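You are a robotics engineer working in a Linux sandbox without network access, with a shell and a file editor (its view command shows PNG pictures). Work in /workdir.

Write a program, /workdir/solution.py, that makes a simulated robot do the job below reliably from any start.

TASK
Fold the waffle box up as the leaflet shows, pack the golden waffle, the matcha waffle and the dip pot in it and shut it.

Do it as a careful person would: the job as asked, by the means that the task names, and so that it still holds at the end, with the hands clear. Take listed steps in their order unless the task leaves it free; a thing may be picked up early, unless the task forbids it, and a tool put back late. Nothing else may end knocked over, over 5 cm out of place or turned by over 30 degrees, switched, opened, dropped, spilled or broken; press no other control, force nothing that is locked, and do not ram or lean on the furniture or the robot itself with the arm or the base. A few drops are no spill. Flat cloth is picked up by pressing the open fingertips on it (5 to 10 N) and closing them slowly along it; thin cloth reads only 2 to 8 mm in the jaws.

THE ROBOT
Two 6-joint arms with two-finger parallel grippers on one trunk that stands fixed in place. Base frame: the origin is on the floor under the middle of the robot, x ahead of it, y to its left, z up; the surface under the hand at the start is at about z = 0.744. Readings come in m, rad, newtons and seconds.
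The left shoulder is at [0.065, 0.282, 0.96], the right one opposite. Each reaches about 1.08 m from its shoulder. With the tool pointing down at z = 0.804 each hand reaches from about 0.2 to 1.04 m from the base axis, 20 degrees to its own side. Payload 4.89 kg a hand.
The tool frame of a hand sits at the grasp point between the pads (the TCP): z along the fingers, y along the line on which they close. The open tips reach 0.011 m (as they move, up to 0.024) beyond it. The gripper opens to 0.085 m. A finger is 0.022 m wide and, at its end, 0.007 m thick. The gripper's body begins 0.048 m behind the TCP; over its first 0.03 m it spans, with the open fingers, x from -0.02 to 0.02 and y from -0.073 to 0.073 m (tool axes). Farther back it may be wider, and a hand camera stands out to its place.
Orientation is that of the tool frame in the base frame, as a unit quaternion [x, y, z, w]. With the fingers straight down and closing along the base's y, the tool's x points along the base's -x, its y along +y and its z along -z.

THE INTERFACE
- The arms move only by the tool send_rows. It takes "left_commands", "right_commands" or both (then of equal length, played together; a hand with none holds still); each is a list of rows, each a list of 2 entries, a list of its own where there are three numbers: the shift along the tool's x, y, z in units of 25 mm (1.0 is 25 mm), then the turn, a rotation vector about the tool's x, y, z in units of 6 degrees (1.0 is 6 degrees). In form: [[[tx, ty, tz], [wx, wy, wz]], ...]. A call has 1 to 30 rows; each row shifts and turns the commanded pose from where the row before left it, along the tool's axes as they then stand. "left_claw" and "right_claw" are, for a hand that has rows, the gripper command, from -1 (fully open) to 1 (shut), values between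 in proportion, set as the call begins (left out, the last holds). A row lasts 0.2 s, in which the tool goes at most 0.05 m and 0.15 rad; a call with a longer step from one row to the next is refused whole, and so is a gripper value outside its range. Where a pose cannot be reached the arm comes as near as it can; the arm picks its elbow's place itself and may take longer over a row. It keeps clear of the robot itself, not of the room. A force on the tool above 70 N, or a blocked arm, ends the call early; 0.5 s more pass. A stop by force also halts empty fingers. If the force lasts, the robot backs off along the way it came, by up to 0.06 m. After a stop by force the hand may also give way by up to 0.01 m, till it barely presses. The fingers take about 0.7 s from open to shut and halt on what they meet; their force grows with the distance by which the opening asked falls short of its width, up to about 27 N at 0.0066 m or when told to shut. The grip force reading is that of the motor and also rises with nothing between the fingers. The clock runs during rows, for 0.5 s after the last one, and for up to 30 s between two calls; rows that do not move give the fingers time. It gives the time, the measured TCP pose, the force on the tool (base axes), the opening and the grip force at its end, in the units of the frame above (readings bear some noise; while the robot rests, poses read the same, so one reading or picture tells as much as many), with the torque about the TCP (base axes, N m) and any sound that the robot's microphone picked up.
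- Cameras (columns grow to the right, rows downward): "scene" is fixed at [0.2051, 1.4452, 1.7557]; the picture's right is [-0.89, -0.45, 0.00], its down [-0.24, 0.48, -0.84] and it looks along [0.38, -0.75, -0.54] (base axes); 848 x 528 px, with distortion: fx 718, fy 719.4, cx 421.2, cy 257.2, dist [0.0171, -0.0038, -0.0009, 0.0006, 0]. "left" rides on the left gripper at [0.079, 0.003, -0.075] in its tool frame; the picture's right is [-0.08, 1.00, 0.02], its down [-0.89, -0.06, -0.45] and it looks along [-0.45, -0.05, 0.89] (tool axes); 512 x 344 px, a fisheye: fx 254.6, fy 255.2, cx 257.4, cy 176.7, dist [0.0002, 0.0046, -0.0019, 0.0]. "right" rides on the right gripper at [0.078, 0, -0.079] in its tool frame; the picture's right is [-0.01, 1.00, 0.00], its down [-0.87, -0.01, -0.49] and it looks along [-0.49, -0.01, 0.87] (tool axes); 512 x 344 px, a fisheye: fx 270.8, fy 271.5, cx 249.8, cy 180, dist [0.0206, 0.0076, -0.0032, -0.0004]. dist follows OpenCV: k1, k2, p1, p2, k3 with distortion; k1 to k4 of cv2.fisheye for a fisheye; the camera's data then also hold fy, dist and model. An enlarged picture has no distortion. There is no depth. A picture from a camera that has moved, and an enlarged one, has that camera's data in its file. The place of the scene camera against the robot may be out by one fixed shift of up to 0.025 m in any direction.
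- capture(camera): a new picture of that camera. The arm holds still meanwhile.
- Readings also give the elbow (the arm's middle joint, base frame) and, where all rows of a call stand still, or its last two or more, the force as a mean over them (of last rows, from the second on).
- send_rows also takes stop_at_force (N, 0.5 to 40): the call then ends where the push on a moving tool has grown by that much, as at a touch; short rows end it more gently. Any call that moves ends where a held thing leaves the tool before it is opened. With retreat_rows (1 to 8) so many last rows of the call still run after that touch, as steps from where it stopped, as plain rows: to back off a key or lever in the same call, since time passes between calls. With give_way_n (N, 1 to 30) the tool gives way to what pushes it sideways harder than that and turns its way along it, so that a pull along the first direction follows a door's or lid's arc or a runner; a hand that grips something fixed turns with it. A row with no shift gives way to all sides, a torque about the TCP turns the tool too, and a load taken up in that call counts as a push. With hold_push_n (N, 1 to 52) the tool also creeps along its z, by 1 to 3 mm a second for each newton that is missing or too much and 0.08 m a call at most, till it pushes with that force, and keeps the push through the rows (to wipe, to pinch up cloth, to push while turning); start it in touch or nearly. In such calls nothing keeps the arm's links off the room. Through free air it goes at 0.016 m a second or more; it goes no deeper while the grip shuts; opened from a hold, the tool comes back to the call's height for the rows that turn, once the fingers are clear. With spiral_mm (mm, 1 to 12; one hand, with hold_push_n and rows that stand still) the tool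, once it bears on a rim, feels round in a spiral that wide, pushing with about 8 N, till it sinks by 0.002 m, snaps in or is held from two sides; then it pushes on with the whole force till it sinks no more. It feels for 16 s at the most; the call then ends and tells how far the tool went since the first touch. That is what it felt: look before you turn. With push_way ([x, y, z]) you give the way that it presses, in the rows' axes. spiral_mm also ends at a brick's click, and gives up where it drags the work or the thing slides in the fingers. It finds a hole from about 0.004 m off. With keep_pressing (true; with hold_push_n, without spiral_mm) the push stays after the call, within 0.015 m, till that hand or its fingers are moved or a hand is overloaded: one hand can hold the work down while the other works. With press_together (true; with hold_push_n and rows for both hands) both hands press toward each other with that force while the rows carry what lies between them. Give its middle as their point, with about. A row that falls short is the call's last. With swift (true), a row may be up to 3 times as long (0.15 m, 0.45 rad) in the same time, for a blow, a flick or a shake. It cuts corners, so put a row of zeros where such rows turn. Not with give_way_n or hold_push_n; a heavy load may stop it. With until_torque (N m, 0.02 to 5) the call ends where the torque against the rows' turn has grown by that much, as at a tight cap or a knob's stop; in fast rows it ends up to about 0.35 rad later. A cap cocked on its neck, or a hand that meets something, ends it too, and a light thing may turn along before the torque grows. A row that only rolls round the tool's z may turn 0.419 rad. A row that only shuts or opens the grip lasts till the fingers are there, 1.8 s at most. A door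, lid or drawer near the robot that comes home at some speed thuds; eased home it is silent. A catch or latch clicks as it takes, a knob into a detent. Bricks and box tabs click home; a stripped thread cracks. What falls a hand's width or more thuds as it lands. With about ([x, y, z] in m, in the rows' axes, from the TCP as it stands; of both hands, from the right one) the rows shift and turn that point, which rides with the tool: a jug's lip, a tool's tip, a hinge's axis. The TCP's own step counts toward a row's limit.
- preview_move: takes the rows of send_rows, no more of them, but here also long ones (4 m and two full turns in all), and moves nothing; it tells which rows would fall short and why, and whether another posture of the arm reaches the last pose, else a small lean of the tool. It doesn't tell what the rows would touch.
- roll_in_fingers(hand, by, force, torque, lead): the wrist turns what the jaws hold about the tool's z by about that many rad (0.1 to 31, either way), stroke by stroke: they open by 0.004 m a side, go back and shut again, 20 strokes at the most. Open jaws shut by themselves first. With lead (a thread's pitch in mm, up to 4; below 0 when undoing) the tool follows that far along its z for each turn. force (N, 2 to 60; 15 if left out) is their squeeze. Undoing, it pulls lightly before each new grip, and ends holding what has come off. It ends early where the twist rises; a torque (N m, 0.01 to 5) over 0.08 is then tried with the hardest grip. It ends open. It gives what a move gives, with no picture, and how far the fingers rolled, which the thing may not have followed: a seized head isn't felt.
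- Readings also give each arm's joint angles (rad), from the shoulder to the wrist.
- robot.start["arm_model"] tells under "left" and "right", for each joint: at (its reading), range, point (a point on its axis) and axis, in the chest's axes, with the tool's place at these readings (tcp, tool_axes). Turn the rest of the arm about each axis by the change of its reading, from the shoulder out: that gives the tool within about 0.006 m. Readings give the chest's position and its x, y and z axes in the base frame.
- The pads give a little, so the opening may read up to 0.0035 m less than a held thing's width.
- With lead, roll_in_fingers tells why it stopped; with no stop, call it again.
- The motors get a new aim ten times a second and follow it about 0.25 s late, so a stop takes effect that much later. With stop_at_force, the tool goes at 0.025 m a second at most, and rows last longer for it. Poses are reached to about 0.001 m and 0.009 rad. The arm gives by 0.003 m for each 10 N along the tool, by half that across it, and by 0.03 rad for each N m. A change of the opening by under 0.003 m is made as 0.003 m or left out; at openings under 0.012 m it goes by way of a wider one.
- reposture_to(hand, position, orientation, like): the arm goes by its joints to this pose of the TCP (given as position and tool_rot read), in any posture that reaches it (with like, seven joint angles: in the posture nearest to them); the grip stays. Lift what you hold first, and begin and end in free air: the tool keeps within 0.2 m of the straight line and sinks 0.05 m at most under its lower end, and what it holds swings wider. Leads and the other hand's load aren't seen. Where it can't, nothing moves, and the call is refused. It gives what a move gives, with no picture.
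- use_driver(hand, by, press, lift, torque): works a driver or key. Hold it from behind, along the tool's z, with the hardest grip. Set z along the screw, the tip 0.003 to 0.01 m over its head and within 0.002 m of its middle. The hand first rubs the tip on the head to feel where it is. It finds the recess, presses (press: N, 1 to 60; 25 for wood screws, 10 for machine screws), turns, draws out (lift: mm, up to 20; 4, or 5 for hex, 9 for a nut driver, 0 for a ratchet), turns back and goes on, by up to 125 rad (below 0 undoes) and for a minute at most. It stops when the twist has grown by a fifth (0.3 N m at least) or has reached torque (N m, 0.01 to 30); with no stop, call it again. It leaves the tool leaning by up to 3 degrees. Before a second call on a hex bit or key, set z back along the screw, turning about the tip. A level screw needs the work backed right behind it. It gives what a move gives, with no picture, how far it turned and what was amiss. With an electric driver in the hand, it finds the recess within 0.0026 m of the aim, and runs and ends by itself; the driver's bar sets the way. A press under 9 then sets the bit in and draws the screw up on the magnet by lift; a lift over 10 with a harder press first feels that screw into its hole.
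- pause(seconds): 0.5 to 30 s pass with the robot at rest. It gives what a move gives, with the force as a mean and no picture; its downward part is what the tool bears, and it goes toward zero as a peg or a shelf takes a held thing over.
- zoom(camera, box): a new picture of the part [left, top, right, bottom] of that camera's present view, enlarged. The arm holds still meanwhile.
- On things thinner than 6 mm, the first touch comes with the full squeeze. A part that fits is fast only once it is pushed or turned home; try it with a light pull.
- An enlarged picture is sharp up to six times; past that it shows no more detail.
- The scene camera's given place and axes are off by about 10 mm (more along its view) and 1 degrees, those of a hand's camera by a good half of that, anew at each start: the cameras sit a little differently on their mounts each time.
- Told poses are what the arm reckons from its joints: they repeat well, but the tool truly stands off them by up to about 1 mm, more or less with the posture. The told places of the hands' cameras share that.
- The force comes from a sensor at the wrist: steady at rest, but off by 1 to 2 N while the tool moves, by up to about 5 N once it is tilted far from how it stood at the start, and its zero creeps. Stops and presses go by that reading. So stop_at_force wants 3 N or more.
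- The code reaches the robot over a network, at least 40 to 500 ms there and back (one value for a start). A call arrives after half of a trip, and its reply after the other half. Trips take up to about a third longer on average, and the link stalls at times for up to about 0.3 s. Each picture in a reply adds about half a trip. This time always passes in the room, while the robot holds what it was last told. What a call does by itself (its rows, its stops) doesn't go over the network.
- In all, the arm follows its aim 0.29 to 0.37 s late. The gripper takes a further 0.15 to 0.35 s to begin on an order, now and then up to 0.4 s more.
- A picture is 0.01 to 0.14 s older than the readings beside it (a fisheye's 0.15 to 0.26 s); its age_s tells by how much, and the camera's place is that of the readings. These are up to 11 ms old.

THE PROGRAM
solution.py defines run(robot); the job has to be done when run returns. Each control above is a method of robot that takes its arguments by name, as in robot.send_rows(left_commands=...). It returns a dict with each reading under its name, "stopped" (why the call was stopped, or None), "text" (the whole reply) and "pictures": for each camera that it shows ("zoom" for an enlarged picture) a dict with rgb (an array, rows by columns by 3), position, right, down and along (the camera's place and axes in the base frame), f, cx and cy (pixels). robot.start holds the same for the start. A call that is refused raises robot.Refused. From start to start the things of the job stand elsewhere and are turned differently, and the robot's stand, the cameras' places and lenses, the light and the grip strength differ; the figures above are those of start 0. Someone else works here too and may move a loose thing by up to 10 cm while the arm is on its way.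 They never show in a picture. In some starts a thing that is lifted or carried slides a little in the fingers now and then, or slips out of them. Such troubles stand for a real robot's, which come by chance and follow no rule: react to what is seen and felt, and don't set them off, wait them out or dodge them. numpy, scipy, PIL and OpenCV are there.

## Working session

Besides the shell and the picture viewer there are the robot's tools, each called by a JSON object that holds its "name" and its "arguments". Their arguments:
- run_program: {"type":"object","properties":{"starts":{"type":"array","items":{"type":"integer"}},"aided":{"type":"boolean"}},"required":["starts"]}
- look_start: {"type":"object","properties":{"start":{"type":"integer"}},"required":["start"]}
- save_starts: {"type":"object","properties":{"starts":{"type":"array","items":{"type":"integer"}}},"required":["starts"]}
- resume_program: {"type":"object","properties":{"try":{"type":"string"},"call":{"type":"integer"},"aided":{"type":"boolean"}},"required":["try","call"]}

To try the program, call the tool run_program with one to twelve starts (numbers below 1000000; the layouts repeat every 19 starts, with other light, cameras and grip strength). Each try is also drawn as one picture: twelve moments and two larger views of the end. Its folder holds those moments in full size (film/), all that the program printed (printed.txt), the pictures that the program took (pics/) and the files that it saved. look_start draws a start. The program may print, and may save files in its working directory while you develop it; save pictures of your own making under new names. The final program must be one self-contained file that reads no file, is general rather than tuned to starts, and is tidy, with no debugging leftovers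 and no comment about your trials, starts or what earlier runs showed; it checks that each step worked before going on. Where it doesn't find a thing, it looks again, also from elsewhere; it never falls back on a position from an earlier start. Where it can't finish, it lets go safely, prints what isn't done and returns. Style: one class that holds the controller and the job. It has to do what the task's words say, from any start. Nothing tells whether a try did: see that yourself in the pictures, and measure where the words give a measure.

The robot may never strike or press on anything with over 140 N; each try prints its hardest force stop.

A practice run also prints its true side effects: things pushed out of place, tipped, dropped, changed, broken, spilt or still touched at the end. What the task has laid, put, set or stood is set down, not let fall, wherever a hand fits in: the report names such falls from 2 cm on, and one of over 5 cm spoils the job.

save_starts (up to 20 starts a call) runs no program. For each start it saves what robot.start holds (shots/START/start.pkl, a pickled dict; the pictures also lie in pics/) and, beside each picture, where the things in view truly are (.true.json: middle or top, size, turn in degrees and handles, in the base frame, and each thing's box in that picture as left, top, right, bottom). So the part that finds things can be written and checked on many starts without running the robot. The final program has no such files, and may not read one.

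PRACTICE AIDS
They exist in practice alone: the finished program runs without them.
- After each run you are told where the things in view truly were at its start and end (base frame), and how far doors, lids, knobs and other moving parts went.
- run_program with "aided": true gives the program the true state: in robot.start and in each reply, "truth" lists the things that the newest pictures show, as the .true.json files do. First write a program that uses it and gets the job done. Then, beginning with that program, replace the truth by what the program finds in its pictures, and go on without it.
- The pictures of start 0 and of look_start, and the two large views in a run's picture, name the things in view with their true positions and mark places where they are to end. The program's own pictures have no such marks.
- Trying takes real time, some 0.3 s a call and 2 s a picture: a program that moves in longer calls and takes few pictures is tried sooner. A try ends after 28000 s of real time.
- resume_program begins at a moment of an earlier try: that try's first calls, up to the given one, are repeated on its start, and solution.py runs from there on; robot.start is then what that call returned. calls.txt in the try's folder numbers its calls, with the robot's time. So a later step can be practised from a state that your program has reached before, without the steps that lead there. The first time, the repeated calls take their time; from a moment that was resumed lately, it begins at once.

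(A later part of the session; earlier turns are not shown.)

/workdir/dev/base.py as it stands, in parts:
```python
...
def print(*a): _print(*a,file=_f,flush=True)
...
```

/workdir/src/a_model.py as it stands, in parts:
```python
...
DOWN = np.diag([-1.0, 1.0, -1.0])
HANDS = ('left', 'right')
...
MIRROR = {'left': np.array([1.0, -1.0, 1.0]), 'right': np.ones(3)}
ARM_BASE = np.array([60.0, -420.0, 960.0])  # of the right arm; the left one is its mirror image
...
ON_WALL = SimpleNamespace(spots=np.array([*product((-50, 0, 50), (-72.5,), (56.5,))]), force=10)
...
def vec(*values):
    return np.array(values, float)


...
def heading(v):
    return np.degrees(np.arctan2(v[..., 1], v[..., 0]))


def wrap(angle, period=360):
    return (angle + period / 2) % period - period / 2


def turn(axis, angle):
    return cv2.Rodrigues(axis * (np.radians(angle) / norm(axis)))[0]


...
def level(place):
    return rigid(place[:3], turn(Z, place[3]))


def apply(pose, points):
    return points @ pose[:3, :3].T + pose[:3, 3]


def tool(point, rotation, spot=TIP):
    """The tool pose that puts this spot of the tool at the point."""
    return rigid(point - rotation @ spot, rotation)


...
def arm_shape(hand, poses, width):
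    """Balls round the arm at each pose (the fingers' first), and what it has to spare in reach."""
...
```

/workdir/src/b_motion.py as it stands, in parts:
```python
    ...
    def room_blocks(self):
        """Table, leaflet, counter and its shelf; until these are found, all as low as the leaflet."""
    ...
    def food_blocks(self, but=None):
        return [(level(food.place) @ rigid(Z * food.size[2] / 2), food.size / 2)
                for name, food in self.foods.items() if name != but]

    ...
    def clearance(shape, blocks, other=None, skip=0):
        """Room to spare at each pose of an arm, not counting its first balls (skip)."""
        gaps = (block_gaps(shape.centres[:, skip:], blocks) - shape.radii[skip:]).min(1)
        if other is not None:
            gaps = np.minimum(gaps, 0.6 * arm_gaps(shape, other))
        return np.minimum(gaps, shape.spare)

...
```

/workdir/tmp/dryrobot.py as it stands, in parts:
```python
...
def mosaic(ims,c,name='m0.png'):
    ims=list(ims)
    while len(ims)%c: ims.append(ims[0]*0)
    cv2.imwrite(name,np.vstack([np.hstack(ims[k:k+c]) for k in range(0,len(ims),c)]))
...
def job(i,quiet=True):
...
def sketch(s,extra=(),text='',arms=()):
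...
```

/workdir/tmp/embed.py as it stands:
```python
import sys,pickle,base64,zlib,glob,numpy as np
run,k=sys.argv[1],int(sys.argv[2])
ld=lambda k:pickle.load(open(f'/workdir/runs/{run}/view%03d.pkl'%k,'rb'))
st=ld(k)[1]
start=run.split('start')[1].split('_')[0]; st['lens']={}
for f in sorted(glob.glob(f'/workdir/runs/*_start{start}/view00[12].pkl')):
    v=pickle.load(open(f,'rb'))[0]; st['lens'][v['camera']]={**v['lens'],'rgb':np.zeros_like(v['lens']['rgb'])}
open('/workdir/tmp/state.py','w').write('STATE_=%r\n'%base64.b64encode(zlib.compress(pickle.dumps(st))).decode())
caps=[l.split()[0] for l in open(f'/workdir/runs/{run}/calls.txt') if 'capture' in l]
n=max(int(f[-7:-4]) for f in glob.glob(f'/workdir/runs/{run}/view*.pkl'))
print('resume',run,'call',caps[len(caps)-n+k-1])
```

```bash
cd /workdir && cat > tmp/t7.py <<'E'
exec(open('/workdir/tmp/dryrobot.py').read())
ims=[]
for i in range(19):
    s=job(i); out=[]
    for n,f in s.foods.items():
        res=[]
        for h in HANDS:
            v=f.place[:3]-ARM_BASE*MIRROR[h]; rho=norm(v[:2]); best=None
            for lean in (0,10,20,30,40,50):
              for cant in (0,-8,8):
                P=np.array([level(f.place)@tool(vec(0,0,z),turn(Z,a)@turn(X,cant)@turn(Y,lean)@turn(Z,fl)@DOWN,vec(0,0,12)) for a in (range(0,360,15) if n=='dip pot' else (0,180)) for fl in (0,180) for z in (14,50)])
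                sh=arm_shape(h,P,66); t,*r=s.room_blocks(); sp=sh.spare; sh.spare=sp*0+99
                G=np.array([sp,s.clearance(sh,r[:1]),s.clearance(sh,r[1:]),s.clearance(sh,s.food_blocks(n))+5]).reshape(4,-1,2).min(2); k=G.min(0).argmax()
                c=(min(G[:,k].min(),6)-lean/50-abs(cant)/10,lean,cant,G[:,k])
                if best is None or c[0]>best[0]: best=c
            res.append((best[0],'%s%.0f/%.0f l%d c%d %s=%.0f'%(h[0],rho,abs(wrap(heading(v)-f.place[3],180)),best[1],best[2],['reach','leaf','ctr','food'][best[3].argmin()],best[3].min())))
        if max(res)[0]<5.5: out.append(n[0]+' '+max(res)[1]+' @%.0f,%.0f'%tuple(apply(inv(level(s.corner)),f.place[:3])[:2]))
    if out: print(i,' | '.join(out)); ims.append(sketch(s,[],str(i)))
mosaic(ims,4)
E
python3 tmp/t7.py
```

```text
0 m r869/49 l10 c-8 ctr=8 @293,270
2 g r1105/50 l50 c8 reach=-71 @323,415 | d r1022/79 l30 c0 reach=11 @199,220
3 m r642/40 l50 c0 ctr=24 @145,205
4 g r650/14 l0 c-8 ctr=7 @116,269 | m r811/38 l30 c-8 ctr=-23 @272,163
5 m r998/75 l30 c-8 reach=-27 @379,179
8 m r708/73 l50 c0 ctr=23 @120,113
9 g r999/88 l10 c-8 reach=-48 @185,162
11 d r1015/20 l30 c0 reach=9 @408,192
13 g r725/77 l30 c0 ctr=34 @205,209
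14 g r730/87 l30 c0 ctr=13 @118,152
15 g r920/7 l30 c8 ctr=0 @244,205
16 m r719/37 l30 c0 ctr=13 @124,172
17 m r1044/29 l50 c-8 reach=11 @341,246
18 m l1037/90 l0 c-8 reach=-86 @387,143
```

View /workdir/tmp/m0.png

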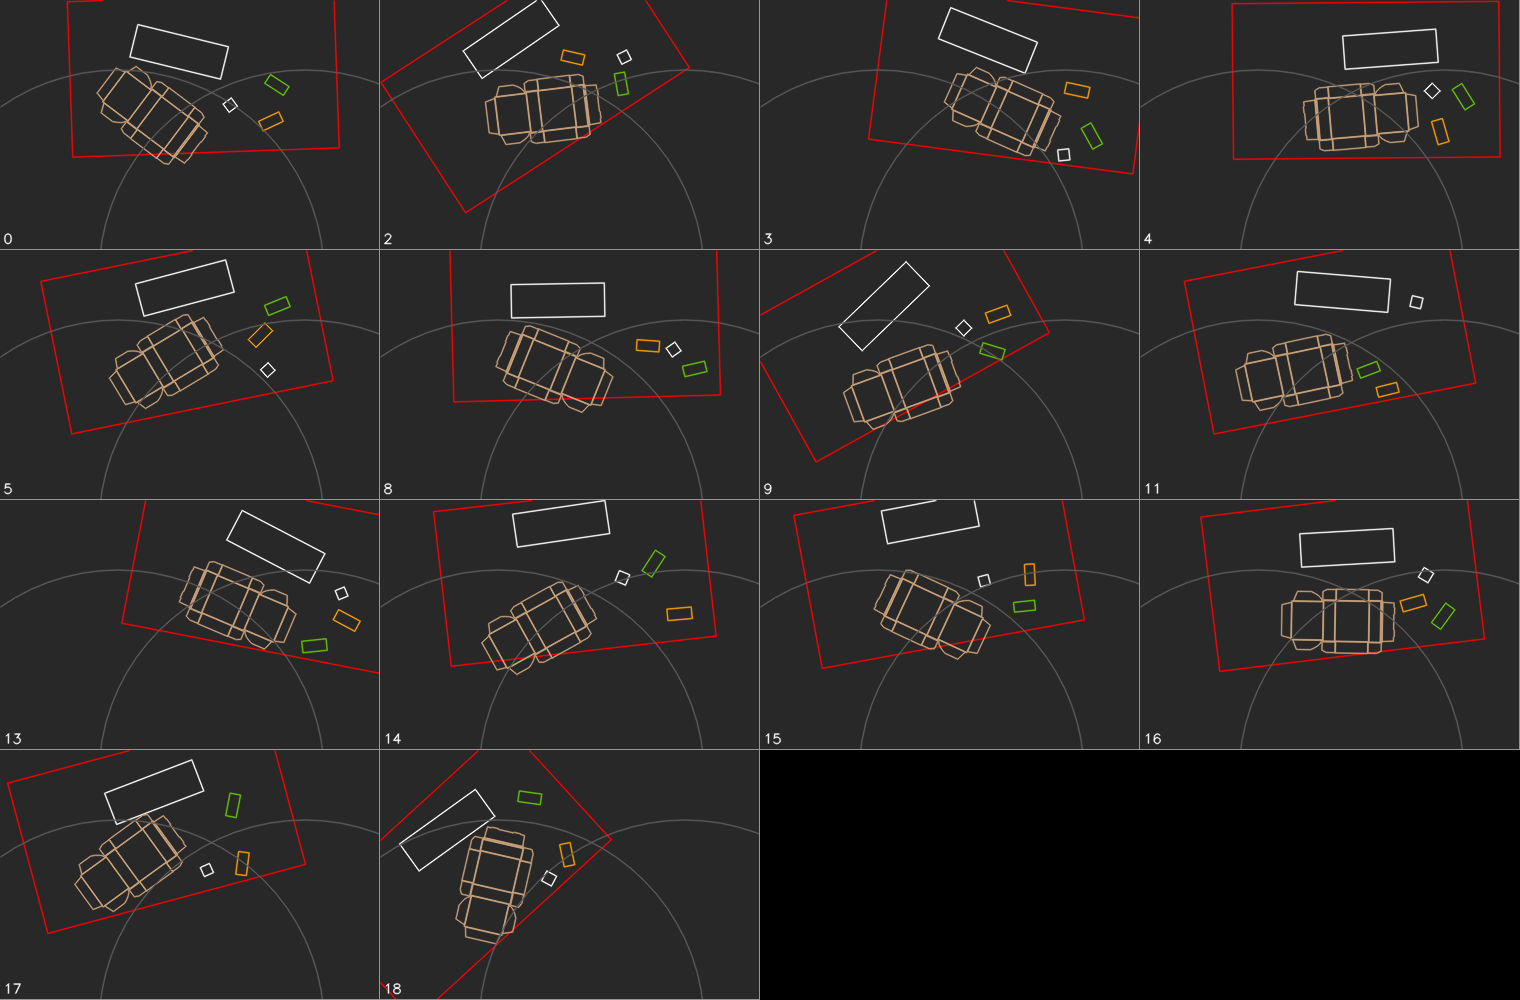

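```bash
cd /workdir && grep -n -E "^RF|RFR *=|def on\b" -A2 dev/base.py dev/e2.py | head -16; cut -c1-200 runs/039_start9/log.txt | sed 's/  */ /g' | head -24
```

```text
dev/base.py:142:    def on(s,p,n,R): return s.W(p+n*(11*abs(n@R[:,0])+7*abs(n@R[:,1])),R)
dev/base.py-143-    def depth(s,h,n):
dev/base.py-144-        R=s.A.T@s.meas(h)[1]; return s.loc(h)-R[:,0]*11*np.clip(n@R[:,0]*20,-1,1)-R[:,1]*7*np.clip(n@R[:,1]*20,-1,1)
--
dev/e2.py:2:RF=turn('z',-90)@DOWN; RFR=turn('z',90)@DOWN
dev/e2.py-3-d=lambda x:V(0,-np.cos(np.radians(x)),np.sin(np.radians(x)))
dev/e2.py-4-def chain(a,th,r,b=None):
428 away l at [ -0.6 220.1 129.1] err [-0.6 0.1 -0.9] F [-2.3 0.4 -2.9] w0.0 box[0. 0. 1.2] y21 t0 WT=82.2 FW=89.7 IW=97 LF=59.9 LFE=89.7 L=25 RS=88.9 LS=88.8 LLW=89.2 RLW=90.4 RBE=84.9 LBE=84.9
432 open l at [ -0.7 219.4 108.6] err [-0.7 -0.6 -1.4] F [-2.8 0.2 -2.3] w75.2 box[0. 0. 1.2] y21 t0 WT=82.2 FW=89.7 IW=97 LFE=89.7 L=25 LF=59.9 RS=88.9 LS=88.8 LLW=89.2 RLW=90.4 BW=39.5 RBE=84.9
 shot box[0. 0. 1.2] y21 t0 WT=82.2 FW=89.7 IW=97 LFE=89.7 L=25 LF=59.9 RS=88.9 LS=88.8 LLW=89.2 RLW=90.4 BW=39.5 RBE=84.9
435 u l at [-0.3 78.7 77.4] err [-0.3 -0.2 -0.1] F [-3.3 1.4 -2.9] w75.2 box[0. 0. 1.2] y21 t0 WT=82.2 L=34.6 FW=89.6 IW=97 BW=76.7 LFE=89.6 LBE=88.6 RBE=88.6 LLW=89.2 RLW=90.4 LF=59.9 RS=88.9
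436 s55 l at [-0.6 44. 62.4] err [-0.6 -0.4 -0.3] F [-2. 2.6 -1.2] w75.2 box[0. 0. 2.2] y21 t0 WT=82.2 L=52.6 FW=89.6 IW=97 BW=90.5 LF=59.9 LBE=90 LFE=89.6 RBE=90 LLW=89.2 RLW=90.4 LS=88.8
 shot box[0. 0. 1.2] y21 t0 WT=82.2 L=52.6 FW=89.6 IW=97 BW=90.5 LF=59.9 LBE=90 LFE=89.6 RBE=90 LLW=89.2 RLW=90.4 LS=88.8
438 rup r at [ 0.3 -64.6 68.8] err [0. 0. 0.] F [-1.4 -0. 0.6] w0.0 box[ 0.2 -2.2 1.2] y21 t0 WT=82.2 L=51.7 LF=59.9 BW=90.4 IW=97 FW=89.5 LBE=90 RBE=90 LFE=89.6 LLW=89.2 RLW=90.4 LS=88.8
440 round r at [ 0. -120.5 124.8] err [ 0. -0.5 -0.2] F [-1.6 -0.2 0. ] w0.0 box[ 0.2 -2.2 1.2] y21 t0 L=51 BW=90.4 LF=59.9 LBE=90 RBE=90 LLW=89.2 RLW=90.4 WT=82.2 LS=88.8 RS=88.9 FW=89.5 IW=97
441 b l at [-0. 41.3 56. ] err [-0. 0.1 0.7] F [-2.5 0.5 -0.1] w75.2 box[ 0.4 -4.5 1.2] y21 t0 L=63.5 BW=90.5 LF=59.9 LBE=90 RBE=90 LLW=89.2 WT=82.2 RLW=90.4 LS=88.8 RS=88.9 FW=89.5 IW=97
 shot box[ 0.4 -4.5 1.2] y21 t0 L=63.5 BW=90.5 LF=59.9 LBE=90 RBE=90 LLW=89.2 WT=82.2 RLW=90.4 LS=88.8 RS=88.9 FW=89.5 IW=97
443 tuck r at [ 0.7 -68.5 82. ] err [ 0.7 -1.5 1.1] F [-1.7 -3.1 2. ] w0.0 box[0.4 0.9 1.2] y21 t0 LF=95.6 L=69.1 WT=82.2 BW=89 FW=89.5 IW=97 LBE=89.5 RBE=89.5 LFE=89.6 LLW=89.2 RLW=90.4 LS=88.8
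443 l at [-0.4 42. 54.4] err [-0.4 0.7 -0.8] F [-2.1 4.1 -1.4] w75.2 box[0.4 0.9 1.2] y21 t0 LF=95.6 L=69.1 WT=82.2 BW=89 FW=89.5 IW=97 LBE=89.5 RBE=89.5 LFE=89.6 LLW=89.2 RLW=90.4 LS=88.8
445 in r at [ 0.8 -72. 61.2] err [ 0.8 -1.8 0.5] F [-0.4 -2. 2.7] w0.0 box[0.7 1.9 1.2] y21 t0 LF=96.9 WT=82.2 L=76.9 BW=89.4 FW=89.5 IW=97 LBE=89.6 RBE=89.6 LFE=89.6 LLW=89.2 RLW=90.4 LS=88.8
445 in l at [-0.5 40.9 49.2] err [-0.5 0.8 -1. ] F [-0.8 3.6 -0.8] w75.2 box[0.7 1.9 1.2] y21 t0 LF=96.9 WT=82.2 L=76.9 BW=89.4 FW=89.5 IW=97 LBE=89.6 RBE=89.6 LFE=89.6 LLW=89.2 RLW=90.4 LS=88.8
447 back r at [ -0.2 -170.7 169.7] err [-0.2 -0.7 -0.3] F [-1.2 0.3 0.6] w0.0 box[ 0.2 -2.2 1.2] y21 t0 L=77.5 BW=87.1 LBE=89.4 RBE=89.4 LLW=89.2 RLW=90.4 LS=88.8 LF=94.3 RS=88.8 WT=82.2 IW=97 FW
448 dn l at [-0.4 39.6 41.5] err [-0.4 -0.2 0.5] F [0.9 0.4 2.1] w75.2 box[ 0.8 -3.5 1.2] y21 t0 L=89.9 BW=88.1 LBE=90.1 RBE=90 LLW=89.2 RLW=90.4 LS=89 RS=89 LF=89.6 WT=82.2 IW=97 FW=89.5
449 dn l at [-0.6 39.9 39.7] err [-0.6 -0.2 1.3] F [-0.6 0.1 3.3] w75.2 box[ 0.8 -3.5 1.2] y21 t0 L=92.5 BW=89 LBE=91.2 RBE=91.2 LLW=89.2 RLW=90.4 LS=89.4 RS=89.4 LF=87.6 WT=82.2 IW=97 FW=89.5
470 held l at [-0.5 40. 39.2] err [-0.5 -0.1 0.8] F [-0.2 0.2 2.5] w75.2 box[ 0.8 -3.5 1.2] y21 t0 L=93.1 BW=88.9 LBE=91 RBE=90.9 LLW=89.2 RLW=90.4 LS=89.6 RS=89.6 LF=86.9 WT=82.2 IW=97 FW=89.5
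471 up l at [-0.4 42.7 42.5] err [-0.4 -0.4 -0.9] F [ 0.5 -0.4 0.2] w75.2 box[ 0.8 -3.5 1.2] y21 t0 L=94 BW=87.8 LBE=89.5 RBE=89.5 LLW=89.2 RLW=90.4 LS=89.6 RS=89.6 LF=85.8 WT=82.2 IW=97 FW=89.5
473 up l at [-0.2 45.7 47.8] err [-0.2 -0.5 -0.6] F [ 0.6 -1.6 0. ] w75.2 box[ 0.8 -3.5 1.2] y21 t0 L=94 BW=87.8 LBE=89.5 RBE=89.5 LLW=89.2 RLW=90.4 LS=89.6 RS=89.6 LF=85.8 WT=82.2 IW=97 FW=89.5
474 up l at [ -0.3 107. 177.2] err [-0.3 0.9 -1.2] F [ 0.1 -1. -0.2] w75.2 box[ 0.8 -3.5 1.2] y21 t0 WT=82.2 BW=87.8 L=94 LBE=89.5 RBE=89.5 FW=89.5 IW=97 LF=85.8 LFE=89.6 LLW=89.2 RLW=90.4 LS=89.6
487 free l at [ -0.2 106.8 177.1] err [-0.2 0.7 -1.3] F [ 0.1 -0.5 0.3] w75.2 box[ 0.8 -3.5 1.2] y21 t0 BW=87.8 L=94 LBE=89.5 RBE=89.5 LFE=89.6 LLW=89.2 RLW=90.4 LS=89.6 RS=89.6 WT=82.2 FW=89.5 IW=
497 free l at [ -0.2 106.8 177.1] err [-0.2 0.7 -1.3] F [ 0.3 -0.6 0.1] w75.2 box[ 0.8 -3.5 1.2] y21 t0 BW=87.8 L=94 LBE=89.5 RBE=89.5 LFE=89.6 LLW=89.2 RLW=90.4 LS=89.6 RS=89.6 WT=82.2 FW=89.5 IW=
508 free l at [ -0.2 106.8 177.1] err [-0.2 0.7 -1.3] F [ 0.2 -0.5 0.2] w75.2 box[ 0.8 -3.5 1.2] y21 t0 BW=87.8 L=94 LBE=89.5 RBE=89.5 LFE=89.6 LLW=89.2 RLW=90.4 LS=89.6 RS=89.6 WT=82.2 FW=89.5 IW=
```

```bash
cd /workdir && wc -l src/*.py && cat build.sh resume.sh dry.sh last.sh
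```

```text
  312 src/a_model.py
  176 src/b_motion.py
  377 src/c_vision.py
  188 src/d_plan.py
   69 src/dbg.py
  183 src/e_fold.py
   28 src/g_run.py
 1333 total
#!/bin/bash
cd /workdir
if [ "$1" = final ]; then cat src/[a-z]_*.py | grep -v '#dbg$' > solution.py
else cat src/[a-z]_*.py src/dbg.py "$@" > solution.py; fi
python3 -m py_compile solution.py
#!/bin/bash
# usage: resume.sh run view dev/file.py ; prints the call to resume from
cd /workdir; python3 tmp/embed.py $1 $2 && ./build.sh tmp/state.py "${@:3}"
#!/bin/bash
# usage: dry.sh script starts...
cd /workdir; export OMP_NUM_THREADS=1; f=$1; shift; a=("$@"); n=$(( (${#a[@]}+1)/2 ))
timeout 560 python3 $f "${a[@]:0:$n}" > tmp/o1.txt 2>&1 & timeout 560 python3 $f "${a[@]:$n}" > tmp/o2.txt 2>&1; wait
cat tmp/o1.txt tmp/o2.txt | sed 's/:25\/0//g; s/  */ /g'
#!/bin/bash
# usage: last.sh [grep-pattern] [run prefix]
cd /workdir; n=${2:-$(ls runs | sort -V | tail -1 | cut -d_ -f1)_}
for d in $(ls -d runs/${n}* | sort -V); do echo "== $d"; grep -v '^[0-9]* view ' $d/log.txt | grep -E "${1:-.}" | sed 's/  */ /g; s/\[ /[/g; s/ \]/]/g' | cut -c1-220; done
```

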